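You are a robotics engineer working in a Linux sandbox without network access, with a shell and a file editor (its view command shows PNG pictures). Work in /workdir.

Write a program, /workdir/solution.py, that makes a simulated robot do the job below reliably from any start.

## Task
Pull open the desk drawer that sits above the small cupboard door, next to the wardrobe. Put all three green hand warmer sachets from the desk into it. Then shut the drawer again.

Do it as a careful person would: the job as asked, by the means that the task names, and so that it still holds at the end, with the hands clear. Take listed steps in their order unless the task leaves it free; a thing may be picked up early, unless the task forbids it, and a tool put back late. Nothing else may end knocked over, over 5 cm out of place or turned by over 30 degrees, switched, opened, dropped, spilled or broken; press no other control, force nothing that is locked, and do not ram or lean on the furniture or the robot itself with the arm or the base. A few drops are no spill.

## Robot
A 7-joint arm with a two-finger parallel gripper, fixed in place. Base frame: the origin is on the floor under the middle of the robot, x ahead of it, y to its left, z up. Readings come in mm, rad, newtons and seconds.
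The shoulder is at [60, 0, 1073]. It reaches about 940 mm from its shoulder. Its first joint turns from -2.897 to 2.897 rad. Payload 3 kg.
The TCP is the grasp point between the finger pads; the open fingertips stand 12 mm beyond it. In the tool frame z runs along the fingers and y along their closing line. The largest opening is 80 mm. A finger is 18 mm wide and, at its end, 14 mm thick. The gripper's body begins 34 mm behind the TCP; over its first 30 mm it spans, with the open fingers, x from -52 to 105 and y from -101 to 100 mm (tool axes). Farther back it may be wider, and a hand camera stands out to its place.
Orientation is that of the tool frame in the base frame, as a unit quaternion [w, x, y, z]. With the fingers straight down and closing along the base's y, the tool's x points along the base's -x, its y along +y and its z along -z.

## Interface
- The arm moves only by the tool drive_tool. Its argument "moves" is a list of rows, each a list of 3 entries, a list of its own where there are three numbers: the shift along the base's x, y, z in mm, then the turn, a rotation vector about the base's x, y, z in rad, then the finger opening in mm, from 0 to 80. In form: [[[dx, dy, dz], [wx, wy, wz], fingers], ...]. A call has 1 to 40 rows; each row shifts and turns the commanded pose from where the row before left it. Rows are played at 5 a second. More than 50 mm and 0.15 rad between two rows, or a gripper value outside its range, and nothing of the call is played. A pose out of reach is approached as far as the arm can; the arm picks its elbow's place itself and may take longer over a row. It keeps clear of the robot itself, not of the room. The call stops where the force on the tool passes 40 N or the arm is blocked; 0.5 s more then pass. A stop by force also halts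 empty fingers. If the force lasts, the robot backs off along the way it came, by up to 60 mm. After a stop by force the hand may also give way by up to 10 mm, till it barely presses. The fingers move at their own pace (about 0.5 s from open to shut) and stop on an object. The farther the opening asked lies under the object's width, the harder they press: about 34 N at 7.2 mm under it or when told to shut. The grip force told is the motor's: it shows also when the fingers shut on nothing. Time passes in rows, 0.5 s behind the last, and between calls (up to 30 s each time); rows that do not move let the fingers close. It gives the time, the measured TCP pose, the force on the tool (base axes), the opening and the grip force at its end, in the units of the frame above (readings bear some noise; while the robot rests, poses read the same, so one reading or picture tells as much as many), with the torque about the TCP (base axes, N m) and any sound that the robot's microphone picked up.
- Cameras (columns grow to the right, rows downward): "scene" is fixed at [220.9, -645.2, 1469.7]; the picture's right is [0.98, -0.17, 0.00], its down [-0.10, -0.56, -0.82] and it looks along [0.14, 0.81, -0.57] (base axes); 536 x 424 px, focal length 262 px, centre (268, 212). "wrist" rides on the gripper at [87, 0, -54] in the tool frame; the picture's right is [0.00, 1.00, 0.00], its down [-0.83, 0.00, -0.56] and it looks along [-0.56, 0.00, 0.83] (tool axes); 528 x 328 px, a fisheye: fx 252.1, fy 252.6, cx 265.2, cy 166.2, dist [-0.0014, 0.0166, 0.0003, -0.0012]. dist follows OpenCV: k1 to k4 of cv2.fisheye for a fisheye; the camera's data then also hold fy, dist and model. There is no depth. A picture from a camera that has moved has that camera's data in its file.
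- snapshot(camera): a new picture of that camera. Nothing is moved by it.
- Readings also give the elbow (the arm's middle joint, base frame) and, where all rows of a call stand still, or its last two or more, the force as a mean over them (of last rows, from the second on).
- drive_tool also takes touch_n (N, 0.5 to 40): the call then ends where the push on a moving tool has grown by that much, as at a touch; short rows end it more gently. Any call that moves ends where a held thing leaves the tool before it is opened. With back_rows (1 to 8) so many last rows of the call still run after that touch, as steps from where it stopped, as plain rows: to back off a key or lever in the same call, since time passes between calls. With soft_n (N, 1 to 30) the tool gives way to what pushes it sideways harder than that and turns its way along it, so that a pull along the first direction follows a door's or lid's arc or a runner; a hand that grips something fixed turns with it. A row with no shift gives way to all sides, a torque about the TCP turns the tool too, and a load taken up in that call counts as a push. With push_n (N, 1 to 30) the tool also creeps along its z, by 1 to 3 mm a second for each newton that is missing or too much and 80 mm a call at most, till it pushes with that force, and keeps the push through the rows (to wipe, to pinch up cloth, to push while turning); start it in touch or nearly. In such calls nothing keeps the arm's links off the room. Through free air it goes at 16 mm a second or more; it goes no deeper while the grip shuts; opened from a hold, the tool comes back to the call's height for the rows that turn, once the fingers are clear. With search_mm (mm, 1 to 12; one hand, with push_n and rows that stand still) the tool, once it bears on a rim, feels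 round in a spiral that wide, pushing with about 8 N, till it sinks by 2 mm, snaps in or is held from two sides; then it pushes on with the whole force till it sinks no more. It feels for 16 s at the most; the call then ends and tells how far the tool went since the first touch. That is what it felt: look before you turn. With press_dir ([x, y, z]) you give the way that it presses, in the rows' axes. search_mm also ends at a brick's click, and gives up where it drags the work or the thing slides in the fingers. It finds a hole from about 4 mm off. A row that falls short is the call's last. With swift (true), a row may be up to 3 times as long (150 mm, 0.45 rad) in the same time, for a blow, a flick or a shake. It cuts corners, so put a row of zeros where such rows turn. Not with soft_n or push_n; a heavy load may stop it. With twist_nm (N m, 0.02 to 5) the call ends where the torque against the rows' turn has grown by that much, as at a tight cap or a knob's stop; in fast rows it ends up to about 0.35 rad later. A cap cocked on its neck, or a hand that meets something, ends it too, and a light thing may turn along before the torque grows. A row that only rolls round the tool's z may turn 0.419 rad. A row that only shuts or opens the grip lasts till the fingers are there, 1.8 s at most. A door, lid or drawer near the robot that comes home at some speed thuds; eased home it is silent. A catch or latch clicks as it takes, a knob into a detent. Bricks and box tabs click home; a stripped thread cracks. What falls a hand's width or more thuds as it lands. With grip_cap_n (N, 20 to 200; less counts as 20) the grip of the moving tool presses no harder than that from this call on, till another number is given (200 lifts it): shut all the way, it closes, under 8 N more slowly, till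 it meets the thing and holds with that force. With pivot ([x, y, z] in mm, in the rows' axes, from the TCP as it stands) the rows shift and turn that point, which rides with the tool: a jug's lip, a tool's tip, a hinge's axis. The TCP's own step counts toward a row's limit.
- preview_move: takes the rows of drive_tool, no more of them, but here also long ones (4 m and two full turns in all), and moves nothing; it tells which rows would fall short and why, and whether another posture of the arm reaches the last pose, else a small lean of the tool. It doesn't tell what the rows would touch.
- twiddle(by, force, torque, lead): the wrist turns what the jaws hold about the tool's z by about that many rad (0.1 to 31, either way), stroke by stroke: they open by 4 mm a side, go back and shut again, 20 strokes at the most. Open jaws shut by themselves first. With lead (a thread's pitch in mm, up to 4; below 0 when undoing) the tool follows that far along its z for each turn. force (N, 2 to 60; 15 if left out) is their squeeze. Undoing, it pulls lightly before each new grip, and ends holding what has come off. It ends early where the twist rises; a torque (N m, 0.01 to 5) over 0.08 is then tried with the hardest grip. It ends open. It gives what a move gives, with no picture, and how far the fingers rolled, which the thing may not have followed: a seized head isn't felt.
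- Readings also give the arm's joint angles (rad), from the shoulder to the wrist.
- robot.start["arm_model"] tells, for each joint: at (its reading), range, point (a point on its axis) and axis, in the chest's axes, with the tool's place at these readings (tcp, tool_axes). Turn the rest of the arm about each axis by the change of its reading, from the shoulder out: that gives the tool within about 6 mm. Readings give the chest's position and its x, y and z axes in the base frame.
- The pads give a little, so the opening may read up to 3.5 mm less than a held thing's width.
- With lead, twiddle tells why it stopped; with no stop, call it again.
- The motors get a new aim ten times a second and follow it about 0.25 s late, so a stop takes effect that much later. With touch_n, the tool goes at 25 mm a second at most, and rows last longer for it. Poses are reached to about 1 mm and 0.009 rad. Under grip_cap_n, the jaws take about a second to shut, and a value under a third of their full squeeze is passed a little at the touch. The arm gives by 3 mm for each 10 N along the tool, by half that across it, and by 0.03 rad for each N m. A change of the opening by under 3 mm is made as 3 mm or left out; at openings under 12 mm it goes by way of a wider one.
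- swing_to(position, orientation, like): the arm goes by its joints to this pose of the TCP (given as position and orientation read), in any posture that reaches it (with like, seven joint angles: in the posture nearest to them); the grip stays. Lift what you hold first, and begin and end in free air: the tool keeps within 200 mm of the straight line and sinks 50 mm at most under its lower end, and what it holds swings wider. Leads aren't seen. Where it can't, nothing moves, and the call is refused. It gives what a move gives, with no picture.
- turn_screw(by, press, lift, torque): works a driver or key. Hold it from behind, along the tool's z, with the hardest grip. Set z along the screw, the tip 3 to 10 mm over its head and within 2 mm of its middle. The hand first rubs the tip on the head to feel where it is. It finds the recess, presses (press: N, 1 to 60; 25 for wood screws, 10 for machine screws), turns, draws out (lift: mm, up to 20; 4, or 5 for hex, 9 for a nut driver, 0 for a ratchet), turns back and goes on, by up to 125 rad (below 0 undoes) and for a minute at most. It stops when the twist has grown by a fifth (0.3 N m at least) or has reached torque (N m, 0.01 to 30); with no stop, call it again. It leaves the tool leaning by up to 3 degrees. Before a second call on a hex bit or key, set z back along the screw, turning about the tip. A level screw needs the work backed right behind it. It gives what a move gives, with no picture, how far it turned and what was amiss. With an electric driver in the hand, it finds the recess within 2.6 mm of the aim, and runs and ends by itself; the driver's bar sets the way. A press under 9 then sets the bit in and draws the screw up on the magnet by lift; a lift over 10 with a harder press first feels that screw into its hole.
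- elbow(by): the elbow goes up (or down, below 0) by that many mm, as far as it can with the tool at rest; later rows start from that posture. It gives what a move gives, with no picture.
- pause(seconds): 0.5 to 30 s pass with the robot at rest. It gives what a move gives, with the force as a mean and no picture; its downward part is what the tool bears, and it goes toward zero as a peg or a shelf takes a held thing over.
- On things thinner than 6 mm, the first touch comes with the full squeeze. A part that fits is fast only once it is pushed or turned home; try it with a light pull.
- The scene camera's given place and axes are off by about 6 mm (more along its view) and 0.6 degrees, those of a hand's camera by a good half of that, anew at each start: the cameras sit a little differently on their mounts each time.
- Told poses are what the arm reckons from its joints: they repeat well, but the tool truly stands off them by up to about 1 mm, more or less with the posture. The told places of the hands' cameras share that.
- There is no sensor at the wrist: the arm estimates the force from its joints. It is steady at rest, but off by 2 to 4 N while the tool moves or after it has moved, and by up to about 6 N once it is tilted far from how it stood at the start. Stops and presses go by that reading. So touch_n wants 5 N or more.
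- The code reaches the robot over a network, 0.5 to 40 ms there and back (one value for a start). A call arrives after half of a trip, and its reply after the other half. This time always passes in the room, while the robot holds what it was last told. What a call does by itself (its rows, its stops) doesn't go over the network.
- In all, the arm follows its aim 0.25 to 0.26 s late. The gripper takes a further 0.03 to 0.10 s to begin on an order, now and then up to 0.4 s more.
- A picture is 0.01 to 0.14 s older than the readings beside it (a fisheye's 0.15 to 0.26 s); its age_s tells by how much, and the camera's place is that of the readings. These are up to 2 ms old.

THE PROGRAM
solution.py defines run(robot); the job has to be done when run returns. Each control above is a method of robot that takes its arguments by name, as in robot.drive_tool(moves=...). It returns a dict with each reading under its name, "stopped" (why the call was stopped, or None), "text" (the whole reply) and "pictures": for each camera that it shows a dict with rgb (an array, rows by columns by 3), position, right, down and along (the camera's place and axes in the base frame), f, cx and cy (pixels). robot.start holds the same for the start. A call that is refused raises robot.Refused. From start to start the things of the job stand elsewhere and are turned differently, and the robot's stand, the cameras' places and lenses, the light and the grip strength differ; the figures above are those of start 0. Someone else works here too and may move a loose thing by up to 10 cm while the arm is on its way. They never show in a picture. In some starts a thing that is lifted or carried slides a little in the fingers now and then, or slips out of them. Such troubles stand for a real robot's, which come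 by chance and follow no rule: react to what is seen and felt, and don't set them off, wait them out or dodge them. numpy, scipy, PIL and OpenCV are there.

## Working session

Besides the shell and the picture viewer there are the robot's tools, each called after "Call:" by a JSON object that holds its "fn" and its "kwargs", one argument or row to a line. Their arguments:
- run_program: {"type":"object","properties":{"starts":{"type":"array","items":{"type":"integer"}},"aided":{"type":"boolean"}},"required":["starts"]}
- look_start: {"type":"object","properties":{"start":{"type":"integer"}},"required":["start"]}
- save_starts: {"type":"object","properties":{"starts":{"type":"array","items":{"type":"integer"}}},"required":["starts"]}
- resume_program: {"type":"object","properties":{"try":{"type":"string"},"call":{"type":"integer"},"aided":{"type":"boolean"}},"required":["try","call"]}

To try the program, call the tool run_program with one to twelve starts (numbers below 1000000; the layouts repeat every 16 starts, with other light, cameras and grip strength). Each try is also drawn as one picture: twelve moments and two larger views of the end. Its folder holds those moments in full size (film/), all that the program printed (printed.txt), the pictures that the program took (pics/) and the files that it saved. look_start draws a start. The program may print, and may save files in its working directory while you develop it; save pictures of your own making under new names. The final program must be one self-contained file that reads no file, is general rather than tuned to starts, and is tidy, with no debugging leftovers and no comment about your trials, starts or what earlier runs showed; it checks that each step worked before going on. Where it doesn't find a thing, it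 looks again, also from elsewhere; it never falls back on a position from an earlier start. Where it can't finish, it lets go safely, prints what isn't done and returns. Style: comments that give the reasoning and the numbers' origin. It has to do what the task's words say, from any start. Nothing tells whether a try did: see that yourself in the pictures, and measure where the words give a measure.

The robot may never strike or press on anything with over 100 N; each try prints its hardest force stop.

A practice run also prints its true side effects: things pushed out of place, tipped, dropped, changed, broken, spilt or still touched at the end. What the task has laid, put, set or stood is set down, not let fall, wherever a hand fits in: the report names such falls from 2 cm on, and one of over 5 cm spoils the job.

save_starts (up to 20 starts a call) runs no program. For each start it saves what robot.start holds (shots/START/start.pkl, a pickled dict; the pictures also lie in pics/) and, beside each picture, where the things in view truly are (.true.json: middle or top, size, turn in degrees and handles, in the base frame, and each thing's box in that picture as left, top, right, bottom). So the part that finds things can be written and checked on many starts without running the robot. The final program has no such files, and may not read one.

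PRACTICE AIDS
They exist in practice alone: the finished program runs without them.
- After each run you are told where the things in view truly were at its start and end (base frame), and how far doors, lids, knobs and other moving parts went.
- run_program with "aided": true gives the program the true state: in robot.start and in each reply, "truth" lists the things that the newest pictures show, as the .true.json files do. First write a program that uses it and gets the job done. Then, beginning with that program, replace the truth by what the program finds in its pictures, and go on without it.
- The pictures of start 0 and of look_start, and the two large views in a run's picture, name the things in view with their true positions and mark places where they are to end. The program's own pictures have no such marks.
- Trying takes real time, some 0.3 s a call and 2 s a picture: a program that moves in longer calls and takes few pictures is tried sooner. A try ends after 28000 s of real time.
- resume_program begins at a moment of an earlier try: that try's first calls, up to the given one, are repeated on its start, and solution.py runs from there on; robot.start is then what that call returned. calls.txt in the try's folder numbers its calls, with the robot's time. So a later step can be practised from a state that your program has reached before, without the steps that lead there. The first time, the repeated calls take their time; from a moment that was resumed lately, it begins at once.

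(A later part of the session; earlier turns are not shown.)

```bash
cd /workdir && cat src/c_sachet_vision.py src/d_arm.py
```

```text
# ---------------------------------------------------------------- finding sachets

def hidden_by_hand(view, pixels):
    """Pixels that show the hand itself, with a margin for the camera's seat and any opening."""
    row, off_centre = pixels[..., 1] - view.data["cy"], np.abs(pixels[..., 0] - view.data["cx"])
    return (row > 128) | ((row > 52) & (off_centre > 40) & (off_centre < 100 + 1.2 * (row - 25)))


class Sachet:
    """A sachet as seen from above, in the desk frame."""

    def __init__(self, outline, whole):
        centre, sides, angle = cv2.minAreaRect(outline.astype(np.float32))
        self.outline = cv2.convexHull(outline.astype(np.float32))
        self.centre = np.array(centre)
        angle = np.radians(angle) + (np.pi / 2 if sides[1] > sides[0] else 0)
        self.lengthwise = level(angle)[:2]
        self.whole = whole  # False where the picture's border or a finger cuts it

    def depth(self, place):
        """How far a place lies inside the outline."""
        return cv2.pointPolygonTest(self.outline, (float(place[0]), float(place[1])), True)


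class DeskView:
    """What one picture shows on the desk top: the sachets, and dark things to keep clear of."""

    CELL = 2.0
    GRID = plane_grid(np.arange(WALL, 400, CELL), np.arange(WARDROBE, 1100, CELL), DESK_TOP + 3)

    def __init__(self, view, desk):
        self.view, self.desk = view, desk
        pixels = view.pixels(desk.point(self.GRID))
        light, green = view.read(view.light, pixels), view.read(view.greenness, pixels)
        self.seen = np.isfinite(light) & ~hidden_by_hand(view, pixels)
        inside = inside_desk_edge(self.GRID[..., 0], self.GRID[..., 1])
        top = self.seen & (inside > 15)
        self.sachets, self.dark = [], np.zeros(view.light.shape, np.float32)
        if top.sum() < 2000:
            return
        # Bare wood is the commonest thing on the top, so it sets the medians.
        wood_light, wood_green = np.median(light[top]), np.median(green[top])
        self.sachets = self.find_sachets(np.nan_to_num(green - wood_green), inside)
        self.dark = self.find_dark(wood_light, wood_green)

    def find_sachets(self, green, inside):
        # The film is about 0.35 greener than the wood, the purple diamond 0.5 less green.
        # A sachet may overhang the edge; the green basket seen beyond it is far below.
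        film = (green > GREEN) & (inside > -8)
        film = cv2.morphologyEx(film.astype(np.uint8), cv2.MORPH_OPEN, disc(1))
        # The diamond nearly cuts the green in two; it counts where it lies between green.
        diamonds = (green < -0.08) & (cv2.morphologyEx(film, cv2.MORPH_CLOSE, disc(20)) > 0)
        blobs = cv2.morphologyEx(film | diamonds, cv2.MORPH_CLOSE, disc(4))
        blobs = ndimage.binary_fill_holes(blobs)
        labels, count = ndimage.label(blobs)
        unseen = cv2.dilate((~self.seen).astype(np.uint8), disc(2)) > 0
        sachet_cells = SACHET_SIZE[0] * SACHET_SIZE[1] / self.CELL ** 2
        sachets = []
        for label in range(1, count + 1):
            blob = labels == label
            if film[blob].sum() < 0.08 * sachet_cells or inside[blob].max() < 15:
                continue
            places = self.GRID[blob][:, :2]
            parts = [places]
            if blob.sum() > 1.45 * sachet_cells:  # sachets that touch: share out by diamonds
                marks, n = ndimage.label(ndimage.binary_opening(blob & (green < -0.1), disc(3)))
                middles = np.array([self.GRID[marks == k + 1][:, :2].mean(0) for k in range(n)])
                if n > 1:
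                    nearest = np.linalg.norm(places[:, None] - middles, axis=2).argmin(1)
                    parts = [places[nearest == k] for k in range(n)]
            sachets += [Sachet(part, not unseen[blob].any()) for part in parts]
        return sachets

    def find_dark(self, wood_light, wood_green):
        """Picture mask of the other things on the desk, which are all dark; shadows are lighter."""
        view = self.view
        film = (view.greenness > wood_green + GREEN).astype(np.uint8)
        sachets = ndimage.binary_fill_holes(cv2.morphologyEx(film, cv2.MORPH_CLOSE, disc(3)))
        purple = cv2.dilate((view.greenness < wood_green - 0.25).astype(np.uint8), disc(2))
        dark = ((view.light < wood_light - 0.6) & ~sachets & (purple == 0)).astype(np.uint8)
        dark = cv2.morphologyEx(dark, cv2.MORPH_OPEN, disc(2))
        return cv2.morphologyEx(dark, cv2.MORPH_CLOSE, disc(4)).astype(np.float32)

    def darkness(self, points):
        """1 for base-frame points seen against a dark thing, 0 against free desk, else NaN."""
        pixels = self.view.pixels(points)
        return np.where(hidden_by_hand(self.view, pixels), np.nan, View.read(self.dark, pixels))


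# ---------------------------------------------------------------- moving

# A hand that points about downward is described by a stance: (TCP, roll, tilt).
# Roll is the last joint's angle with the elbow up: 0 has the camera on the robot's side, -pi on
# the far side. Tilt leans the fingers toward the camera's side.
ROLL_RANGE = (-3.3, 1.75)   # the joint's range, less 0.35 rad for an elbow that is not quite up


def roll_for(position, heading):
    """The roll that puts the camera at this bearing from the TCP."""
    middle = np.mean(ROLL_RANGE)
    return wrap(bearing(position - SHOULDER) - heading - np.pi - middle) + middle


def leaning(heading, tilt):
    side = level(heading)
    return tool_axes(-UP * np.cos(tilt) + side * np.sin(tilt), side)


def stance_axes(position, roll, tilt):
    return leaning(bearing(position - SHOULDER) - np.pi - roll, tilt)


def stretch(position, axes):
    """Distance from shoulder to wrist for a tool pose; the straight arm spans 719 mm."""
    # By the arm's model the last two axes cross 207 mm behind the TCP, 88 mm from the wrist.
    crossing = position - 207 * axes[:, 2] - SHOULDER
    along = crossing @ axes[:, 2]
    return np.hypot(along, np.linalg.norm(crossing - along * axes[:, 2]) - 88)


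class Arm:
    """Moves in absolute poses, on top of the robot's relative rows."""

    def __init__(self, robot):
        self.robot = robot
        self.opening = 80.0
        self.note(robot.start)

    def note(self, reply):
        w, x, y, z = reply["orientation"]
        self.reply = reply
        self.position = np.array(reply["position"], float)
        self.axes = Rotation.from_quat([x, y, z, w]).as_matrix()
        self.force = np.array(reply["wrist_force"], float)
        self.gap = reply["finger_gap"]
        return reply["stopped"]

    def look(self):
        self.robot.pause(seconds=0.5)  # the picture is up to 0.26 s older than the camera's place
        return View(self.robot.snapshot(camera="wrist")["pictures"]["wrist"])

    def play(self, rows, **options):
        """Play rows; why the robot stopped, or None."""
        for first in range(0, len(rows), 40):
            stopped = self.note(self.robot.drive_tool(moves=rows[first:first + 40], **options))
            log(self, len(rows), options)
            if stopped:
                return stopped
        return None

    def rows_through(self, poses, step, turn=0.12):
        rows, position, axes = [], self.position, self.axes
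        for next_position, next_axes in poses:
            shift = next_position - position
            twist = Rotation.from_matrix(next_axes @ axes.T).as_rotvec()
            n = int(np.ceil(max(np.linalg.norm(shift) / step, np.linalg.norm(twist) / turn, 1)))
            rows += [[(shift / n).tolist(), (twist / n).tolist(), self.opening]] * n
            position, axes = next_position, next_axes
        return rows

    def line(self, position, axes=None, step=40.0, **options):
        """Go straight, by step mm a row; why the robot stopped, or None."""
        axes = self.axes if axes is None else axes
        return self.play(self.rows_through([(position, axes)], step), **options)

    def go(self, position, axes=None, step=40.0):
        """Go straight through free air."""
        self.arrived(self.line(position, axes, step), position)

    def arrived(self, stopped, position):
        miss = np.linalg.norm(self.position - position)
        if stopped or miss > 10:
            raise Trouble(f"a move ended {miss:.0f} mm short ({stopped or 'out of reach'})")

    def stance(self):
        side = np.cross(UP, self.axes[:, 1])
        tilt = np.arctan2(self.axes[:, 2] @ unit(side), -self.axes[2, 2])
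        return self.position, roll_for(self.position, bearing(side)), tilt

    def glide(self, *stances, step=40.0):
        """Go through stances, rolling the way that the last joint allows; why stopped, or None."""
        poses, now = [], self.stance()
        for goal in stances:
            swing = wrap(bearing(goal[0] - SHOULDER) - bearing(now[0] - SHOULDER))
            turn = abs(swing - (goal[1] - now[1])) + abs(goal[2] - now[2])
            n = int(np.ceil(max(np.linalg.norm(goal[0] - now[0]) / step, turn / 0.12, 1)))
            for part in np.arange(1, n + 1) / n:
                position, roll, tilt = (a + (b - a) * part for a, b in zip(now, goal))
                poses.append((position, stance_axes(position, roll, tilt)))
            now = goal
        return self.play(self.rows_through(poses, step + 5, turn=0.14))

    def visit(self, *stances):
        """Glide through free air."""
        self.arrived(self.glide(*stances), stances[-1][0])

    def grip(self, opening, rows=1, **options):
        self.opening = float(opening)
        return self.play([[[0, 0, 0], [0, 0, 0], self.opening]] * rows, **options)

    def square_up(self):
        """Bring back the plain elbow-up posture, for which rolls and reaches are reckoned.

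        The hand has to point down and have 200 mm of free air around it.
        """
        position, roll, _ = self.stance()
        plain = [bearing(position - SHOULDER), 0.0, 0.0, 2.3, 0.0, 1.0, roll]
        drift = np.abs(np.array(self.reply["joint angles"]) - plain)[[0, 2, 4, 6]].max()
        if drift > 0.35:
            self.arrived(self.note(self.robot.swing_to(
                position=position.tolist(), orientation=self.reply["orientation"],
                like=[float(angle) for angle in plain])), position)
            log(self, 'swing', {})
```

```bash
cd /workdir && cat src/e_job.py
```

```text
# ---------------------------------------------------------------- the job

WANTED_TRAVEL = 260.0
# The hand needs its own length between the desk's edge and the drawer's front wall.
HAND_TRAVEL = HAND_BACK + HAND_CAMERA_SIDE + DESK_EDGE - BOX_FRONT
PINCH_OPENING = 54.0    # both fingertips then stand on the sachet, even across its short side
HOVER = 110.0           # height of the last look at a sachet, above the pinch
CRUISE_Z = 960.0        # an empty hand clears the clothes on the desk (top at 871) by 75 mm


def free_travel(desk):
    """How far the drawer can come out before its front meets the robot's mounting plate."""
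    outline = plane_grid(np.linspace(*PLATE[0], 120), np.linspace(*PLATE[1], 120), 0)
    u, v, _ = desk.local(outline.reshape(-1, 3)).T
    return np.min(u[np.abs(v) < FRONT_HALF + 3], initial=np.inf) - FRONT


def hand_underside():
    """Tool-frame points on the low parts of the hand, 10 mm outside its outline."""
    body = [(x, y, -HAND_BEGINS) for x in np.linspace(-HAND_BACK - 10, HAND_BACK + 10, 7)
            for y in np.linspace(-HAND_HALF - 10, HAND_HALF + 10, 11)]
    camera = [(x, y, -HAND_BEGINS) for x in (80, 100, HAND_CAMERA_SIDE + 10) for y in (-35, 0, 35)]
    fingers = [(x, side * (PINCH_OPENING / 2 + out), z) for x in (-15, 0, 15) for side in (-1, 1)
               for out, z in ((0, FINGERTIP), (20, FINGERTIP), (35, -15))]
    return np.array(body + camera + fingers)


HAND_UNDERSIDE = hand_underside()


class Pinch:
    """A way to pinch a sachet: where between the fingertips, and how the hand stands."""

    def __init__(self, desk, place, heading, tilt):
        self.place, self.heading, self.tilt = place, heading, tilt
        self.axes = leaning(heading, tilt)
        # The TCP when the fingertips' lower edge (9 mm off their middle) is on the sachet.
        lowest = FINGERTIP * self.axes[:, 2] - 9 * np.sign(tilt) * self.axes[:, 0]
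        self.position = desk.point([*place, DESK_TOP + 3]) - FINGERTIP * self.axes[:, 2]
        self.position[2] = DESK_TOP + 3 - lowest[2]
        self.roll = roll_for(self.position, heading)

    def raised(self, height):
        return self.position + UP * height, self.roll, self.tilt


class Job:
    def __init__(self, robot):
        self.arm = Arm(robot)
        self.desk = None
        self.travel = 0.0       # how far the drawer stands open
        self.sight_bias = 0.0   # the camera's error along u when it sights the handle
        self.opened = self.shut = False
        self.stowed = 0
        self.desk_views = []    # newest first

    def upright(self, u, v, z, tilt=0.0):
        """The stance at a desk-frame point with the camera on the room's side."""
        position = self.desk.point([u, v, z])
        return position, roll_for(position, bearing(self.desk.u)), tilt

    # ------------------------------------------------------------ finding the drawer

    def find_desk(self):
        arm = self.arm

        def turn_to(angle):
            # Drawn in to 300 mm from the first axis, the hand can circle before the room is known.
            now = bearing(arm.position - SHOULDER)
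            arm.visit(*[(SHOULDER + 300 * level(a), 0.0, 0.0)
                        for a in np.linspace(now, angle, 2 + int(abs(angle - now) / 0.3))])

        for angle in (bearing(arm.position - SHOULDER), 0.0, -0.8, 0.8, -1.6, 1.6):
            turn_to(angle)
            self.desk = detect_desk(arm.look())
            if self.desk is None:
                continue
            # From afar the camera's own error makes up to 15 mm; look again from close in front.
            turn_to(bearing(self.desk.point([110, 0, 0]) - SHOULDER))
            for u, v, z in ((110, 0, 900), (130, -40, 940), (100, 40, 980)):
                arm.visit(self.upright(u, v, z))
                near = detect_desk(arm.look())
                if near is not None and np.linalg.norm(near.origin - self.desk.origin) < 40:
                    self.desk = near
                    return
        self.desk = None
        raise Trouble("the drawer was not found")

    # ------------------------------------------------------------ the drawer

    def handle_axes(self):
        """The hand's attitude on the handle, its jaws above and below the bar.

        The body reaches 100 mm above the jaws, so it only clears the desk when nearly level
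        (10 degrees down). Coming 35 degrees from the right keeps the wrist away from the
        robot's plate and within its joints' ranges; the camera is on the left.
        """
        pitch, slant = np.radians([10, 35])
        ahead = -self.desk.u * np.cos(pitch) - UP * np.sin(pitch)
        return tool_axes(ahead * np.cos(slant) + self.desk.v * np.sin(slant), self.desk.v)

    def beside_handle(self, z):
        """A point of the shaft in which the hand sinks and rises between drawer and plate."""
        return self.desk.point([self.travel + 50, -80, z])

    def sight_handle(self):
        """From above the handle, read how far the drawer stands open; None if it is not seen."""
        self.arm.go(self.beside_handle(790), self.handle_axes())
        view = self.arm.look()

        def contrast(out, aside):
            desk = self.desk
            return bow_contrast(view, Desk(*desk.point([out, aside, 0])[:2], desk.params[2]))

        out, aside = max(((out, aside) for out in np.arange(-20, self.travel + 40, 2.0)
                          for aside in np.arange(-12, 13, 3.0)),
                         key=lambda place: contrast(*place).mean())
        out = max(out + np.arange(-2, 2.1, 0.25), key=lambda o: contrast(o, aside).mean())
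        print('sight', out, aside, self.sight_bias, np.quantile(contrast(out, aside), 0.2))
        return out - self.sight_bias if np.quantile(contrast(out, aside), 0.2) > 0.3 else None

    def turn_to_handle(self):
        self.arm.visit(self.upright(110, -40, CRUISE_Z))
        self.arm.opening = 50.0
        self.arm.go(self.beside_handle(900), self.handle_axes())

    def leave_handle(self):
        self.arm.go(self.beside_handle(900), self.handle_axes())
        position, roll, tilt = self.upright(90, -20, CRUISE_Z)
        self.arm.go(position, stance_axes(position, roll, tilt))
        self.arm.visit(self.upright(20, 150, 1080))
        self.arm.square_up()

    def feel_front(self):
        """Touch the shut drawer's front and correct the desk frame's depth by it."""
        arm, desk = self.arm, self.desk
        touching = -11.0  # the TCP's u as the upper open fingertip meets the front, by its shape
        arm.go(desk.point([12, 0, HANDLE_Z]), self.handle_axes(), step=25)
        for force in (7, 10):  # a false alarm of the force estimate stops too early
            stopped = arm.line(desk.point([touching - 14, 0, HANDLE_Z]), step=4, touch_n=force)
            error = desk.local(arm.position)[0] - touching
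            if stopped and abs(error) < 11:
                self.desk = desk.shifted(error)
                return error
        raise Trouble("the drawer's front is not where it was seen")

    def take_handle(self):
        """Close on the bar, which lies 4 mm behind the TCP to leave some grip in hand."""
        self.arm.go(self.desk.point([self.travel - 4, 0, HANDLE_Z]), self.handle_axes(), step=20)
        self.arm.grip(0)
        return 7 < self.arm.gap < 15  # the bar is 11 mm thick

    def release_handle(self):
        self.arm.grip(50)
        self.arm.go(self.beside_handle(HANDLE_Z + 5), self.handle_axes(), step=20)

    def slide(self, distance):
        """Draw the held drawer out (or push it in) with a gentle start and end."""
        part = 0.5 - 0.5 * np.cos(np.linspace(0, np.pi, 5 + int(abs(distance) / 14)))
        rows = [[(self.desk.u * step).tolist(), [0, 0, 0], 0.0]
                for step in np.diff(part) * distance]
        # Giving way sideways makes up for the degree or so by which the runners may be misjudged.
        return self.arm.play(rows, soft_n=12)

    def open_drawer(self):
        arm = self.arm
        room = free_travel(self.desk)
        # Stay 25 mm off the plate where that leaves the hand 10 mm to either side, else 12 mm.
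        goal = min(WANTED_TRAVEL, max(room - 25, min(HAND_TRAVEL + 20, room - 12)))
        print('room', room, 'goal', goal)
        self.turn_to_handle()
        seen = self.sight_handle()
        if seen is None:
            raise Trouble("the handle is not in sight")
        arm.go(self.beside_handle(HANDLE_Z + 5))
        self.sight_bias = seen - self.feel_front()
        for _ in range(3):
            if self.take_handle():
                held_at = self.desk.local(arm.position)[0]
                self.slide(goal - self.travel)
                self.travel += self.desk.local(arm.position)[0] - held_at
            self.release_handle()
            self.check_travel()
            if self.travel > goal - 6:
                break
            arm.go(self.beside_handle(HANDLE_Z + 5))
        self.leave_handle()
        self.opened = self.travel > HAND_TRAVEL + 8
        if not self.opened:
            raise Trouble(f"the drawer came out by only {self.travel:.0f} mm")

    def check_travel(self):
        """Sight the handle. The arm's own reading is finer, so it stands unless the bar slipped."""
        seen = self.sight_handle()
        if seen is not None and abs(seen - self.travel) > 3:
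            self.travel = max(seen, 0.0)
        return seen is not None

    def shut_drawer(self):
        arm = self.arm
        self.turn_to_handle()
        self.check_travel()
        for force in (12, 22, 30):  # a catch may want up to 25 N
            arm.go(self.beside_handle(HANDLE_Z + 5))
            if self.take_handle():
                home = self.desk.local(arm.position)[0] - self.travel
                if self.travel > 12:
                    self.slide(10 - self.travel)
                # Ease it home until the stop is felt; the aim lies 6 mm beyond that.
                rest = self.desk.local(arm.position)[0] - home
                arm.line(arm.position - self.desk.u * (rest + 6), step=2, touch_n=force)
                self.travel = max(self.desk.local(arm.position)[0] - home, 0.0)
            self.release_handle()
            self.shut = self.check_travel() and self.travel < 2
            if self.shut:
                break
        self.leave_handle()

    # ------------------------------------------------------------ the sachets

    def look_at_desk(self):
        self.desk_views.insert(0, DeskView(self.arm.look(), self.desk))
        return self.desk_views[0].sachets

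    def next_sachet(self):
        """Search the desk from right to left; the nearest sachet of the first view with any."""
        self.arm.opening = 80.0
        for u, v, z in ((10, 150, 1110), (10, 480, 1110), (-100, 330, 1040), (120, 600, 1110)):
            stance = self.upright(u, v, z, tilt=-0.15)
            if stretch(stance[0], stance_axes(*stance)) > 690:
                continue
            self.arm.visit(stance)
            sachets = self.look_at_desk()
            print('survey', [(s.centre.round(), s.whole) for s in sachets])
            if sachets:
                return min(sachets, key=lambda s: (not s.whole, np.linalg.norm(s.centre)))
        return None

    def in_the_way(self, points):
        """Which base-frame points lie in front of a dark thing, by the newest picture of each."""
        dark = np.full(points.shape[:-1], np.nan)
        for view in self.desk_views[:4]:
            dark = np.where(np.isnan(dark), view.darkness(points), dark)
        u, v, _ = np.moveaxis(self.desk.local(points), -1, 0)
        return (dark > 0.5) & (inside_desk_edge(u, v) > 10)

    def plan_pinch(self, sachet, current=None):
        """The most comfortable pinch that is in reach and clear of walls and other things."""
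        desk = self.desk
        across = bearing(sachet.lengthwise @ desk.axes[:2])
        first = across if current is None else current.heading
        options = []
        for heading in first + np.radians(np.arange(0, 360, 15)):
            side = desk.axes[:2] @ level(heading)
            jaw = np.array([-side[1], side[0]])
            # Off the middle, the longer end is to lie under the camera, where the drawer has room.
            for back, aside in [(b, a) for b in (8, 20, 32, 44, -8) for a in (0, -12, 12)]:
                place = sachet.centre - back * side + aside * jaw
                tips = [place + way * (PINCH_OPENING / 2 + 3) * jaw for way in (-1, 1)]
                footing = min(sachet.depth(tip) for tip in tips)
                if sachet.depth(place) < 8 or inside_desk_edge(*np.array(tips).T).min() < 12:
                    continue
                # Leaning over the camera is not possible; the other way the body's heel stays
                # 10 mm off the desk up to 36 degrees.
                for tilt in np.radians([0, 12, 24, 30, 36]):
                    pinch = Pinch(desk, place, heading, tilt)
                    span = max(stretch(pinch.position + UP * h, pinch.axes) for h in (0, HOVER))
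                    if span > 708 or not ROLL_RANGE[0] < pinch.roll < ROLL_RANGE[1]:
                        continue
                    cost = (1.5 * np.sin(heading - across) ** 2 + 3 * tilt + 0.25 * abs(pinch.roll)
                            + (np.hypot(back - 8, aside) / 18) ** 2 + 0.4 * max(8 - footing, 0)
                            + 0.06 * max(span - 675, 0))
                    if current is not None and (heading, tilt) != (current.heading, current.tilt):
                        cost += 1.5
                    options.append((cost, pinch))
        if not options:
            return None
        points = np.array([p.position + HAND_UNDERSIDE @ p.axes.T for _, p in options])
        u, v, _ = np.moveaxis(desk.local(points), -1, 0)
        walled = ((u < WALL + 15) | (v < WARDROBE + 15)).any(1)
        costs = np.array([c for c, _ in options]) + 0.6 * self.in_the_way(points).sum(1)
        best = np.argmin(np.where(walled, np.inf, costs))
        p = options[best][1]
        print('plan', sachet.centre.round(), p.place.round(), 'roll %.2f tilt %.2f cost %.1f %.1f stretch %.0f' % (p.roll, p.tilt, options[best][0], costs[best], stretch(p.position, p.axes)))
        return None if walled[best] else options[best][1]

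    def hover_over(self, sachet):
        """Go over a sachet and look until plan and picture agree; someone may have moved it."""
        arm = self.arm
        pinch = self.plan_pinch(sachet)
        arm.opening = PINCH_OPENING
        for _ in range(5):
            if pinch is None:
                return None
            goal = pinch.raised(HOVER)
            if np.linalg.norm(goal[0] - arm.position) > 40 or abs(goal[1] - arm.stance()[1]) > 0.3:
                # Cross at cruising height; the last stretch is straight down.
                arm.visit((np.append(arm.position[:2], max(arm.position[2], CRUISE_Z)),
                           *arm.stance()[1:]),
                          (np.append(goal[0][:2], CRUISE_Z), *goal[1:]), goal)
            else:
                arm.visit(goal)
            near = [s for s in self.look_at_desk() if np.linalg.norm(s.centre - sachet.centre) < 150]
            if not near:
                return None
            sachet = min(near, key=lambda s: np.linalg.norm(s.centre - sachet.centre))
            hovered, pinch = pinch, self.plan_pinch(sachet, pinch)
            if (pinch is not None and (pinch.heading, pinch.tilt) == (hovered.heading, hovered.tilt)
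                    and np.linalg.norm(pinch.place - hovered.place) < 20):
                pinch.hang = max(np.linalg.norm(sachet.outline[:, 0] - pinch.place, axis=1))
                return pinch
        return None

    def holds_sachet(self):
        """Whether green film shows right at the shut fingertips."""
        view = self.arm.look()
        near_tips = [(x, y, FINGERTIP) for x in np.arange(14, 31, 2) for y in np.arange(-12, 13, 2)]
        colour = view.at(view.greenness, self.arm.position + np.array(near_tips) @ self.arm.axes.T)
        share = np.mean(np.abs(colour - np.median(view.greenness)) > GREEN)
        print('holds', share, self.arm.gap)
        return share > 0.15 and self.arm.gap > 0.5

    def pick(self, pinch):
        """The sachet is wider than the jaws but soft: press on it and gather up a fold."""
        arm = self.arm
        arm.go(pinch.position + UP * 22, pinch.axes, step=25)
        unloaded = arm.force[2]  # the force estimate is off by a few newtons
        arm.line(pinch.position - UP * 8, pinch.axes, step=4, touch_n=6)
        if arm.position[2] < pinch.position[2] + 8:  # else something other than a sachet was met
            press = {"push_n": float(np.clip(8 + unloaded, 4, 14)), "press_dir": [0, 0, -1]}
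            arm.grip(PINCH_OPENING, rows=3, **press)
            arm.grip(0, rows=3, **press)
            arm.line(arm.position + UP * 20, step=7)
        # High enough for the lowest corner to pass over the glasses case (40 mm).
        arm.line(pinch.position + UP * (pinch.hang + 40), pinch.axes, step=20)
        return self.holds_sachet()

    def stow(self, slot):
        """Carry the held sachet into the drawer and lay it on the floor; False if it got away."""
        arm, desk = self.arm, self.desk
        # Midway between the desk's edge behind the hand and the drawer's wall before its camera.
        u = (DESK_EDGE + HAND_BACK + self.travel + BOX_FRONT - HAND_CAMERA_SIDE) / 2
        from_u, from_v, z = desk.local(arm.position)
        z = max(z, 880)
        # The way leads over the desk and then over the drawer, never over the open floor.
        lane = -130.0
        position, roll, _ = arm.stance()
        way = [(desk.point([lane, from_v, z]), roll, 0.0), self.upright(lane, 80, z),
               self.upright(u, slot, z)]
        if arm.glide(*way, step=30):
            return False
        arm.arrived(None, way[-1][0])
        if not self.holds_sachet():
            return False
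        axes = leaning(bearing(desk.u), 0.0)
        if arm.line(desk.point([u, slot, 790]), axes, step=25):
            return False
        # Down until the fingertips are 6 mm off the floor or rest on what lies there.
        arm.line(desk.point([u, slot, BOX_FLOOR + FINGERTIP + 6]), axes, step=5, touch_n=8)
        self.arm.look()
        arm.grip(PINCH_OPENING, rows=3)
        self.arm.look()
        arm.go(desk.point([u, slot, 680]), axes, step=12)
        arm.go(desk.point([u, slot, 860]), axes, step=30)
        self.arm.look()
        return True

    def fill_drawer(self):
        slots = (-45.0, 45.0, 0.0)
        for _ in range(12):
            if self.stowed == SACHET_COUNT:
                break
            sachet = self.next_sachet()
            if sachet is None:
                break
            pinch = self.hover_over(sachet)
            if pinch is not None and self.pick(pinch) and self.stow(slots[self.stowed]):
                self.stowed += 1
            self.arm.grip(80)
            self.arm.go(np.append(self.arm.position[:2], CRUISE_Z))


def log(arm, n, options):
    o = arm.reply
    print('  t%.1f' % o['t'], n, options or '', 'p', JOB.desk.local(arm.position).round(1) if JOB.desk else arm.position, 'F', (JOB.desk.axes @ arm.force).round(1) if JOB.desk else '', 'g', arm.gap, 'q', np.round(o['joint angles'], 2), (o['stopped'] or '')[:110], [l for l in o['text'].split('\n') if 'sound' in l or 'hear' in l] or '')


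def run(robot):
    global JOB
    np.set_printoptions(suppress=True, linewidth=200)
    job = JOB = Job(robot)
    job.find_desk()
    print('desk', job.desk.params)
    job.open_drawer()
    job.fill_drawer()
    job.shut_drawer()
    print('DONE', job.opened, job.stowed, job.shut)
```

```bash
cd /workdir && ls runs && cat runs/007_start5/log.txt | cut -c1-200 && ls runs/007_start5/pics && cat mont.py tools.py
```

```text
002_start5
003_start3
004_start3
004_start5
005_start16
005_start17
005_start18
005_start19
005_start21
005_start22
005_start25
005_start26
005_start27
005_start29
006_start17
006_start19
006_start29
007_start5
008_start5
  t1.5 5  p [ 359.1   12.6 1072.1] F  g 79.9 q [ 0.04 -0.82 -0.    2.78 -0.    1.18 -0.  ]  
  t5.0 9  p [ 135.1   29.3 1074. ] F [ 0.7 -2.   0.4] g 79.9 q [-0.54 -0.86 -0.29  2.77 -0.23  1.21  0.21]  
  t7.1 8  p [110.1   0.7 899.2] F [ 0.4 -0.7  3. ] g 79.9 q [-0.3  -0.35 -0.66  2.9  -0.41  0.55 -0.57]  
desk [ 386.97112701 -258.44365729    3.14635832]
room 264.97952935053 goal 239.97952935053002
  t9.2 2  p [109.9 -40.7 961. ] F [ 2.1 -2.1  1. ] g 79.9 q [-0.33 -0.45 -0.66  2.76 -0.38  0.79 -0.66]  
  t12.7 15  p [ 50.4 -80.  899. ] F [ 3.9 -3.  -1.7] g 50.0 q [-0.51  0.63 -0.86  2.28  1.4   1.97 -1.19]  
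  t13.8 3  p [ 49.1 -79.6 789.7] F [ 3.4 -2.3 -1.8] g 50.0 q [-0.63  0.93 -0.7   2.13  1.5   1.99 -1.33]  
sight 0.0 3.0 0.0 1.4030879
  t16.2 4  p [ 50.2 -80.2 644.5] F [ 3.6 -3.7 -2.8] g 50.0 q [-0.76  1.3  -0.54  1.84  1.62  1.95 -1.4 ]  
  t17.5 4  p [ 12.8  -0.1 640.5] F [ 3.6 -2.  -3. ] g 50.0 q [-0.63  1.22 -0.46  2.03  1.7   1.86 -1.48]  
  t19.7 10 {'touch_n': 7} p [-11.7  -0.4 640.5] F [ 5.6 -2.7 -3.4] g 50.0 q [-0.62  1.21 -0.43  2.01  1.73  1.82 -1.44] stopped in row 8: the force on the tool changed by as much as was asked; the com
  t20.4 1  p [ -4.4   0.6 639.3] F [ 4.9 -3.5 -2.9] g 50.0 q [-0.63  1.22 -0.44  2.01  1.72  1.84 -1.46]  
  t22.0 1  p [ -3.7   0.4 638.2] F [ 5.  -3.9 -7.6] g 11.2 q [-0.63  1.22 -0.44  2.01  1.72  1.83 -1.47]  
  t26.7 21 {'soft_n': 12} p [233.6   1.6 638.5] F [ 1.6 -0.9 -9.8] g 11.2 q [-0.93  1.37 -0.63  2.04  1.32  2.   -1.8 ]  
  t28.8 1  p [233.9   2.  637. ] F [ 4.4 -4.1 -3.5] g 50.0 q [-0.93  1.37 -0.63  2.03  1.32  2.   -1.8 ]  
  t30.3 5  p [289.4 -81.4 647.7] F [ 3.7 -3.  -2. ] g 50.0 q [-1.09  1.43 -0.71  1.78  1.25  2.1  -1.68]  
  t31.6 4  p [286.9 -80.  790.7] F [ 3.8 -2.1 -3.3] g 50.0 q [-0.94  1.12 -0.9   2.06  1.11  2.2  -1.69]  
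sight 239.0 3.0 0.7270415983128959 1.4011171
  t33.8 3  p [287.8 -79.9 899.3] F [ 5.1 -2.6 -2.3] g 50.0 q [-0.81  0.91 -1.1   2.16  0.98  2.29 -1.61]  
  t37.3 15  p [ 89.2 -20.1 959.3] F [ 1.7 -2.5 -0.2] g 50.0 q [ 0.98  1.25 -1.86  2.68  1.17  1.41 -1.72]  
  t39.0 6  p [  20.4  150.5 1080.3] F [ 1.7 -1.   2. ] g 50.0 q [ 1.48  1.43 -2.22  2.6   0.93  1.76 -1.24]  
  t44.2 swing  p [  20.7  150.1 1080.1] F [ 0.6 -1.4 -0.5] g 50.0 q [-0.32 -0.72 -0.02  2.7  -0.    1.17 -0.34]  
  t45.1 2  p [   9.2  150.4 1110.4] F [ 2.1 -1.   0.5] g 79.9 q [-0.31 -0.8  -0.04  2.71  0.02  1.09 -0.35]  
survey [(array([-295.,  376.]), True), (array([-173.,  149.]), True), (array([-145.,  435.]), True)]
plan [-173.  149.] [-178.  156.] roll -1.16 tilt 0.00 cost 0.4 0.4 stretch 436
  t49.4 13  p [-176.9  155.5  885.4] F [ 2.  -0.9  2.7] g 54.0 q [-0.08  0.2  -0.12  2.35  0.05  0.59 -1.19]  
plan [-177.  158.] [-182.  165.] roll -1.14 tilt 0.00 cost 0.3 0.3 stretch 439
  t52.0 4  p [-182.5  165.1  797.1] F [ 1.2 -1.6  1.1] g 54.0 q [-0.09  0.43 -0.08  2.32  0.08  0.39 -1.2 ]  
  t54.2 8 {'touch_n': 6} p [-182.6  164.4  774.9] F [1.9 0.3 2.1] g 54.0 q [-0.1   0.49 -0.07  2.31  0.09  0.35 -1.21] stopped in row 8: the force on the tool changed by as much as was asked; the comm
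  t55.3 3 {'push_n': 9.1, 'press_dir': [0, 0, -1]} p [-182.7  164.7  774.4] F [ 1.8 -0.5  7.5] g 54.0 q [-0.1   0.49 -0.07  2.31  0.09  0.35 -1.21]  
  t58.8 3 {'push_n': 9.1, 'press_dir': [0, 0, -1]} p [-183.1  164.2  774.4] F [ 1.5 -1.1  9.6] g 1.8 q [-0.1   0.49 -0.06  2.31  0.09  0.34 -1.21]  
  t59.9 3  p [-181.8  165.   790.8] F [ 3.1 -0.7 -0.3] g 1.8 q [-0.1   0.44 -0.07  2.32  0.08  0.37 -1.21]  
  t61.6 6  p [-181.7  164.3  891.7] F [-0.2 -1.4 -0.3] g 1.8 q [-0.09  0.2  -0.09  2.34  0.04  0.61 -1.17]  
holds 0.5811965811965812 1.8
  t66.7 18  p [ 50.9 -43.9 892. ] F [ 1.8 -0.8  0.4] g 1.8 q [-0.38 -0.07 -0.46  2.69 -0.06  0.52 -0.79]  
holds 0.23931623931623933 1.8
  t69.4 5  p [ 50.5 -44.8 790.2] F [ 0.5 -1.5  0.6] g 1.8 q [-0.46  0.29 -0.29  2.66  0.37  0.22 -1.1 ]  
  t77.5 38 {'touch_n': 8} p [ 50.8 -45.5 601.9] F [-0.1 -1.7  4.1] g 1.4 q [-0.82  0.92  0.08  2.36  0.47 -0.15 -1.24]  
  t80.0 3  p [ 50.3 -45.8 601.6] F [-0.8 -1.7  0.7] g 54.0 q [-0.82  0.92  0.08  2.36  0.47 -0.16 -1.24]  
  t82.9 7  p [ 51.2 -43.9 678.5] F [ 1.1 -2.3 -0.2] g 54.0 q [-0.74  0.66  0.02  2.5   0.55 -0.02 -1.28]  
  t84.8 7  p [ 51.9 -45.  860.1] F [ 0.8 -1.3 -0.1] g 54.0 q [-0.32  0.04 -0.5   2.7   0.03  0.41 -0.86]  
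  t86.8 1  p [ 51.8 -45.4 860. ] F [ 0.7 -0.9 -0.3] g 79.9 q [-0.32  0.04 -0.5   2.7   0.04  0.41 -0.86]  
  t87.9 3  p [ 51.8 -45.9 960.1] F [ 1.3 -0.6  1.3] g 79.9 q [-0.37 -0.26 -0.48  2.65 -0.19  0.74 -0.7 ]  
  t89.8 7  p [   9.7  150.7 1109.5] F [ 1.3 -1.8 -0.4] g 79.9 q [-0.22 -0.82 -0.12  2.72 -0.04  1.09 -0.29]  
survey [(array([-295.,  377.]), True), (array([-145.,  435.]), True)]
plan [-145.  435.] [-153.  438.] roll 0.05 tilt 0.00 cost 0.3 0.3 stretch 433
  t94.4 13  p [-152.5  438.7  885.5] F [ 0.1 -1.4  1.8] g 54.0 q [ 0.12  0.2   0.24  2.36 -0.08  0.59  0.1 ]  
plan [-151.  442.] [-158.  445.] roll 0.06 tilt 0.00 cost 0.0 0.0 stretch 440
  t97.0 4  p [-158.7  444.   796.3] F [-0.1 -0.9  0.4] g 54.0 q [ 0.17  0.44  0.17  2.32 -0.19  0.4   0.19]  
  t99.1 8 {'touch_n': 6} p [-159.1  444.   775. ] F [ 0.  -0.6  3.3] g 54.0 q [ 0.19  0.49  0.15  2.3  -0.21  0.36  0.2 ] stopped in row 8: the force on the tool changed by as much as was asked; the c
  t100.2 3 {'push_n': 8.4, 'press_dir': [0, 0, -1]} p [-159.2  443.9  774.4] F [ 1.2 -1.1  8.2] g 54.0 q [ 0.19  0.5   0.15  2.3  -0.21  0.36  0.2 ]  
  t102.3 3 {'push_n': 8.4, 'press_dir': [0, 0, -1]} p [-159.4  443.6  774.4] F [ 0.6 -4.4  6.7] g 1.8 q [ 0.19  0.5   0.15  2.3  -0.21  0.36  0.2 ]  
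  t103.4 3  p [-158.2  443.5  791.3] F [ 0.7 -1.4  0.4] g 1.4 q [ 0.18  0.45  0.16  2.31 -0.2   0.4   0.19]  
  t105.1 5  p [-158.4  445.7  891.2] F [ 0.2 -0.7 -1.4] g 1.4 q [ 0.13  0.21  0.24  2.33 -0.08  0.61  0.11]  
holds 0.358974358974359 1.4
  t110.9 21  p [ 51.8  45.8 891.2] F [ 1.4 -1.9  2.6] g 1.1 q [-0.44 -0.24 -0.25  2.89 -0.12  0.48 -0.58]  
holds 0.3076923076923077 1.1
  t113.4 5  p [ 51.5  44.7 789.4] F [ 2.2 -0.9  0.2] g 1.1 q [-0.44  0.18 -0.15  2.85  0.26  0.12 -0.86]  
  t121.5 38 {'touch_n': 8} p [ 50.7  44.5 601.7] F [2.7 0.9 5.7] g 0.7 q [-0.73  0.92  0.11  2.53  0.26 -0.32 -0.92]  
  t124.2 3  p [ 50.6  44.1 601.5] F [ 2.3 -0.2  0.8] g 54.4 q [-0.73  0.92  0.11  2.52  0.26 -0.32 -0.92]  
  t127.2 7  p [ 52.2  45.6 678.4] F [ 1.9 -1.2  0.5] g 54.4 q [-0.68  0.64  0.08  2.69  0.29 -0.19 -0.9 ]  
  t129.1 7  p [ 51.4  44.3 860.3] F [ 1.2 -1.4  0.4] g 54.4 q [-0.35 -0.12 -0.34  2.88 -0.12  0.37 -0.58]  
  t131.0 1  p [ 51.1  44.4 859.9] F [ 1.3 -1.1  0.5] g 79.9 q [-0.35 -0.12 -0.34  2.88 -0.11  0.37 -0.58]  
  t132.1 3  p [ 50.8  44.4 960.5] F [ 1.5 -2.2  0.2] g 79.9 q [-0.4  -0.45 -0.29  2.83 -0.19  0.75 -0.52]  
  t133.6 5  p [   9.8  150.5 1109.8] F [ 1.5 -2.1 -0.1] g 79.9 q [-0.25 -0.81 -0.09  2.71 -0.02  1.09 -0.32]  
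survey [(array([-295.,  378.]), True)]
plan [-295.  378.] [-303.  376.] roll 0.37 tilt 0.00 cost 0.9 0.9 stretch 560
  t138.2 14  p [-303.   376.5  885.2] F [ 0.8 -0.4 -0.4] g 54.0 q [ 0.02  0.51  0.18  1.86 -0.12  0.78  0.44]  
plan [-305.  384.] [-313.  383.] roll 0.37 tilt 0.00 cost 0.5 0.5 stretch 570
  t140.7 4  p [-312.3  382.7  796.8] F [ 1.9 -0.9  1.9] g 54.0 q [ 0.06  0.7   0.14  1.8  -0.16  0.65  0.48]  
  t143.0 8 {'touch_n': 6} p [-313.6  383.   774.6] F [1.6 0.  2.5] g 54.0 q [ 0.06  0.76  0.14  1.78 -0.16  0.62  0.47] stopped in row 8: the force on the tool changed by as much as was asked; the com
  t144.1 3 {'push_n': 9.9, 'press_dir': [0, 0, -1]} p [-314.   382.8  774.2] F [ 1.4 -0.9  9.5] g 53.6 q [ 0.06  0.76  0.14  1.78 -0.16  0.62  0.47]  
  t150.0 3 {'push_n': 9.9, 'press_dir': [0, 0, -1]} p [-314.3  383.   774.2] F [3.6 0.4 9.9] g 5.0 q [ 0.06  0.76  0.14  1.77 -0.16  0.62  0.47]  
  t151.6 3  p [-312.9  383.   789.2] F [ 1.  -1.6  0.5] g 1.8 q [ 0.06  0.72  0.14  1.79 -0.16  0.65  0.47]  
  t153.3 6  p [-312.4  382.7  890.1] F [-0.6 -1.5 -0.6] g 1.8 q [ 0.04  0.53  0.17  1.81 -0.12  0.81  0.44]  
holds 0.5042735042735043 1.8
  t159.8 25  p [ 52.2  -0.1 890.6] F [ 0.1 -2.9  0.3] g 1.1 q [-0.51 -0.15 -0.26  2.8  -0.06  0.48 -0.72]  
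holds 0.7692307692307693 1.1
  t162.3 5  p [ 50.2   0.2 789.6] F [ 1.5 -1.3  2.2] g 1.1 q [-0.52  0.23 -0.18  2.76  0.21  0.17 -0.9 ]  
  t170.5 38 {'touch_n': 8} p [ 50.4   0.6 602.5] F [2.6 1.2 7.2] g 0.7 q [-0.78  0.91  0.07  2.46  0.23 -0.24 -0.96]  
  t173.2 3  p [ 51.1   0.7 601.8] F [0.5 0.9 0.7] g 54.0 q [-0.78  0.92  0.07  2.46  0.22 -0.25 -0.96]  
  t176.1 7  p [ 50.5   0.3 678.2] F [ 1.7 -2.2 -0.2] g 54.0 q [-0.75  0.64  0.05  2.61  0.23 -0.12 -0.95]  
  t178.0 7  p [ 51.1   0.1 860.4] F [ 1.   0.6 -0.1] g 54.0 q [-0.52 -0.04 -0.23  2.79 -0.03  0.39 -0.74]  
  t179.9 1  p [ 51.   -0.1 860.1] F [1.2 0.8 0.5] g 79.9 q [-0.52 -0.04 -0.23  2.79 -0.02  0.39 -0.74]  
  t181.1 3  p [ 51.1  -0.6 960.2] F [ 2.  -1.   0.2] g 79.9 q [-0.55 -0.34 -0.22  2.74 -0.11  0.74 -0.68]  
  t182.0 2  p [110.2 -39.9 959.7] F [1.2 0.4 1.2] g 79.9 q [-0.64 -0.38 -0.33  2.77 -0.18  0.74 -0.82]  
  t185.5 15  p [286.9 -79.6 899.9] F [ 4.4 -3.7 -1.1] g 50.0 q [-1.07  0.63 -0.81  2.21  0.87  2.05 -1.44]  
  t186.6 3  p [288.  -80.3 790.1] F [ 6.  -2.6 -3. ] g 50.0 q [-1.17  0.92 -0.66  2.08  0.96  1.98 -1.56]  
sight 239.25 3.0 0.7270415983128959 1.4686234
  t189.0 4  p [286.5 -78.9 644.6] F [ 3.5 -4.2 -2.2] g 50.0 q [-1.3   1.28 -0.5   1.8   1.08  1.89 -1.61]  
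  t190.5 5  p [233.   -0.3 640.7] F [ 6.5 -2.4 -0.7] g 50.0 q [-1.17  1.22 -0.44  2.06  1.16  1.77 -1.72]  
  t191.6 1  p [233.5  -0.4 638.4] F [ 8.6 -2.7 -8.8] g 10.8 q [-1.17  1.22 -0.44  2.06  1.16  1.76 -1.72]  
  t196.1 20 {'soft_n': 12} p [  5.9  -1.5 638.4] F [ 6.3 -6.7 -7.3] g 10.8 q [-0.97  1.12 -0.16  2.02  1.48  1.56 -1.48]  
  t198.6 8 {'touch_n': 12} p [ -4.5  -1.7 638.3] F [ 5.5 -3.5 -2.4] g 10.8 q [-0.96  1.12 -0.14  2.    1.49  1.55 -1.47] stopped in row 8: the force on the tool changed by as much as was asked; the co
  t199.5 1  p [ -5.3  -0.9 640.2] F [ 4.3 -3.3 -2.1] g 50.0 q [-0.96  1.12 -0.14  2.01  1.49  1.56 -1.47]  
  t201.0 5  p [ 50.9 -80.2 645.7] F [ 4.8 -3.1 -2.3] g 50.0 q [-1.07  1.17 -0.23  1.85  1.36  1.66 -1.39]  
  t202.3 4  p [ 50.2 -78.5 789.8] F [ 4.6 -2.2 -2. ] g 50.0 q [-1.01  0.76 -0.31  2.15  1.31  1.7  -1.28]  
sight 0.5 3.0 0.7270415983128959 1.3270924
  t204.5 3  p [ 49.6 -81.2 900.5] F [ 3.  -2.2 -1.3] g 50.0 q [-0.98  0.45 -0.37  2.29  1.24  1.72 -1.12]  
  t208.0 15  p [ 90.1 -18.9 960.1] F [ 0.8 -1.6 -0.8] g 50.0 q [-0.76 -0.38 -0.11  2.79 -0.06  0.73 -0.82]  
  t209.7 6  p [  20.5  149.9 1080.2] F [ 2.2 -2.1 -1.5] g 50.0 q [-0.52 -0.73  0.16  2.7   0.11  1.17 -0.45]  
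DONE True 3 True
000_scene.json
000_scene.png
000_wrist.json
000_wrist.png
003_wrist.json
003_wrist.png
008_wrist.json
008_wrist.png
014_wrist.json
014_wrist.png
028_wrist.json
028_wrist.png
037_wrist.json
037_wrist.png
041_wrist.json
041_wrist.png
051_wrist.json
051_wrist.png
055_wrist.json
055_wrist.png
060_wrist.json
060_wrist.png
063_wrist.json
063_wrist.png
068_wrist.json
068_wrist.png
074_wrist.json
074_wrist.png
078_wrist.json
078_wrist.png
087_wrist.json
087_wrist.png
091_wrist.json
091_wrist.png
096_wrist.json
096_wrist.png
099_wrist.json
099_wrist.png
104_wrist.json
104_wrist.png
109_wrist.json
109_wrist.png
113_wrist.json
113_wrist.png
122_wrist.json
122_wrist.png
126_wrist.json
126_wrist.png
131_wrist.json
131_wrist.png
134_wrist.json
134_wrist.png
138_wrist.json
138_wrist.png
146_wrist.json
146_wrist.png
158_wrist.json
158_wrist.png
import sys,cv2,numpy as np
def mont(files,out,cols=3,scale=1.0,gain=1.0):
    ims=[cv2.imread(f) if isinstance(f,str) else f for f in files]
    ims=[cv2.resize(i,None,fx=scale,fy=scale,interpolation=cv2.INTER_CUBIC if scale>1 else cv2.INTER_AREA) for i in ims]
    h=max(i.shape[0] for i in ims); w=max(i.shape[1] for i in ims)
    rows=(len(ims)+cols-1)//cols
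    M=np.zeros((rows*h,cols*w,3),np.uint8)
    for k,i in enumerate(ims):
        i=np.clip(i.astype(float)*gain,0,255).astype(np.uint8)
        if isinstance(files[k],str): cv2.putText(i,files[k].split('/')[-1][:-4],(3,12),0,.4,(0,255,255),1)
        M[k//cols*h:k//cols*h+i.shape[0],k%cols*w:k%cols*w+i.shape[1]]=i
    cv2.imwrite(out,M)
if __name__=='__main__':
    mont(sys.argv[4:],'/tmp/m.png',int(sys.argv[1]),float(sys.argv[2]),float(sys.argv[3]))
import pickle, json, numpy as np, cv2
def load(s): return pickle.load(open(f'shots/{s}/start.pkl','rb'))
def truth(s):
    th={}
    for c in ('scene','wrist'):
        for t in json.load(open(f'shots/{s}/pics/000_{c}.true.json'))['things']:
            th[(t['name'],tuple(t['centre']))]=t
    return list(th.values())
from base import *
def loadpic(f):
    p=json.load(open(f[:-4]+'.json')); p['rgb']=cv2.imread(f)[...,::-1].copy(); return p
def drawer(s):
    t=[t for t in truth(s) if t['name']=='desk drawer'][0]
    u=unit(t['axis']); return np.array(t['handles'][0],float),u,np.cross(u,UP)   # handle, out, left (seen from the front)
def rect(pic,O,ex,ey,xr,yr,res=2,grid=100,gain=1.6):
    xs=np.arange(xr[0],xr[1],res*np.sign(xr[1]-xr[0])); ys=np.arange(yr[0],yr[1],res*np.sign(yr[1]-yr[0]))
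    P=np.asarray(O,float)+xs[None,:,None]*np.asarray(ex,float)+ys[:,None,None]*np.asarray(ey,float)
    uv=project(pic,P).astype(np.float32)
    im=cv2.remap(pic['rgb'],uv[...,0],uv[...,1],cv2.INTER_CUBIC)[...,::-1]
    im=np.clip(im*float(gain),0,255).astype(np.uint8).copy()
    if grid:
        ov=im.copy()
        for g in np.arange(-3000,3000,grid):
            if min(xr)<=g<=max(xr):
                i=int(np.argmin(abs(xs-g))); cv2.line(ov,(i,0),(i,len(ys)),(0,255,255),1); cv2.putText(im,str(g),(i+1,10),0,.33,(0,255,255),1)
            if min(yr)<=g<=max(yr):
                i=int(np.argmin(abs(ys-g))); cv2.line(ov,(0,i),(len(xs),i),(0,255,255),1); cv2.putText(im,str(g),(1,i-1),0,.33,(0,255,255),1)
        im=cv2.addWeighted(im,.75,ov,.25,0)
    return im
import glob
def survey():
    out={}
    for r in sorted(glob.glob('runs/00[56]_start*')):
        f=sorted(glob.glob(r+'/pics/*wrist.png'))
        if len(f)==6: out[int(r.split('start')[1])]=[loadpic(x) for x in f]+[loadpic(r+'/pics/000_scene.png')]
    return out
```

```bash
cd /workdir && P=runs/007_start5/pics; python3 mont.py 3 1 1.4 $P/051_wrist.png $P/055_wrist.png $P/060_wrist.png $P/063_wrist.png $P/068_wrist.png $P/091_wrist.png $P/096_wrist.png $P/099_wrist.png $P/104_wrist.png $P/126_wrist.png $P/131_wrist.png $P/134_wrist.png $P/138_wrist.png $P/146_wrist.png $P/158_wrist.png
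```

```text
(no output)
```

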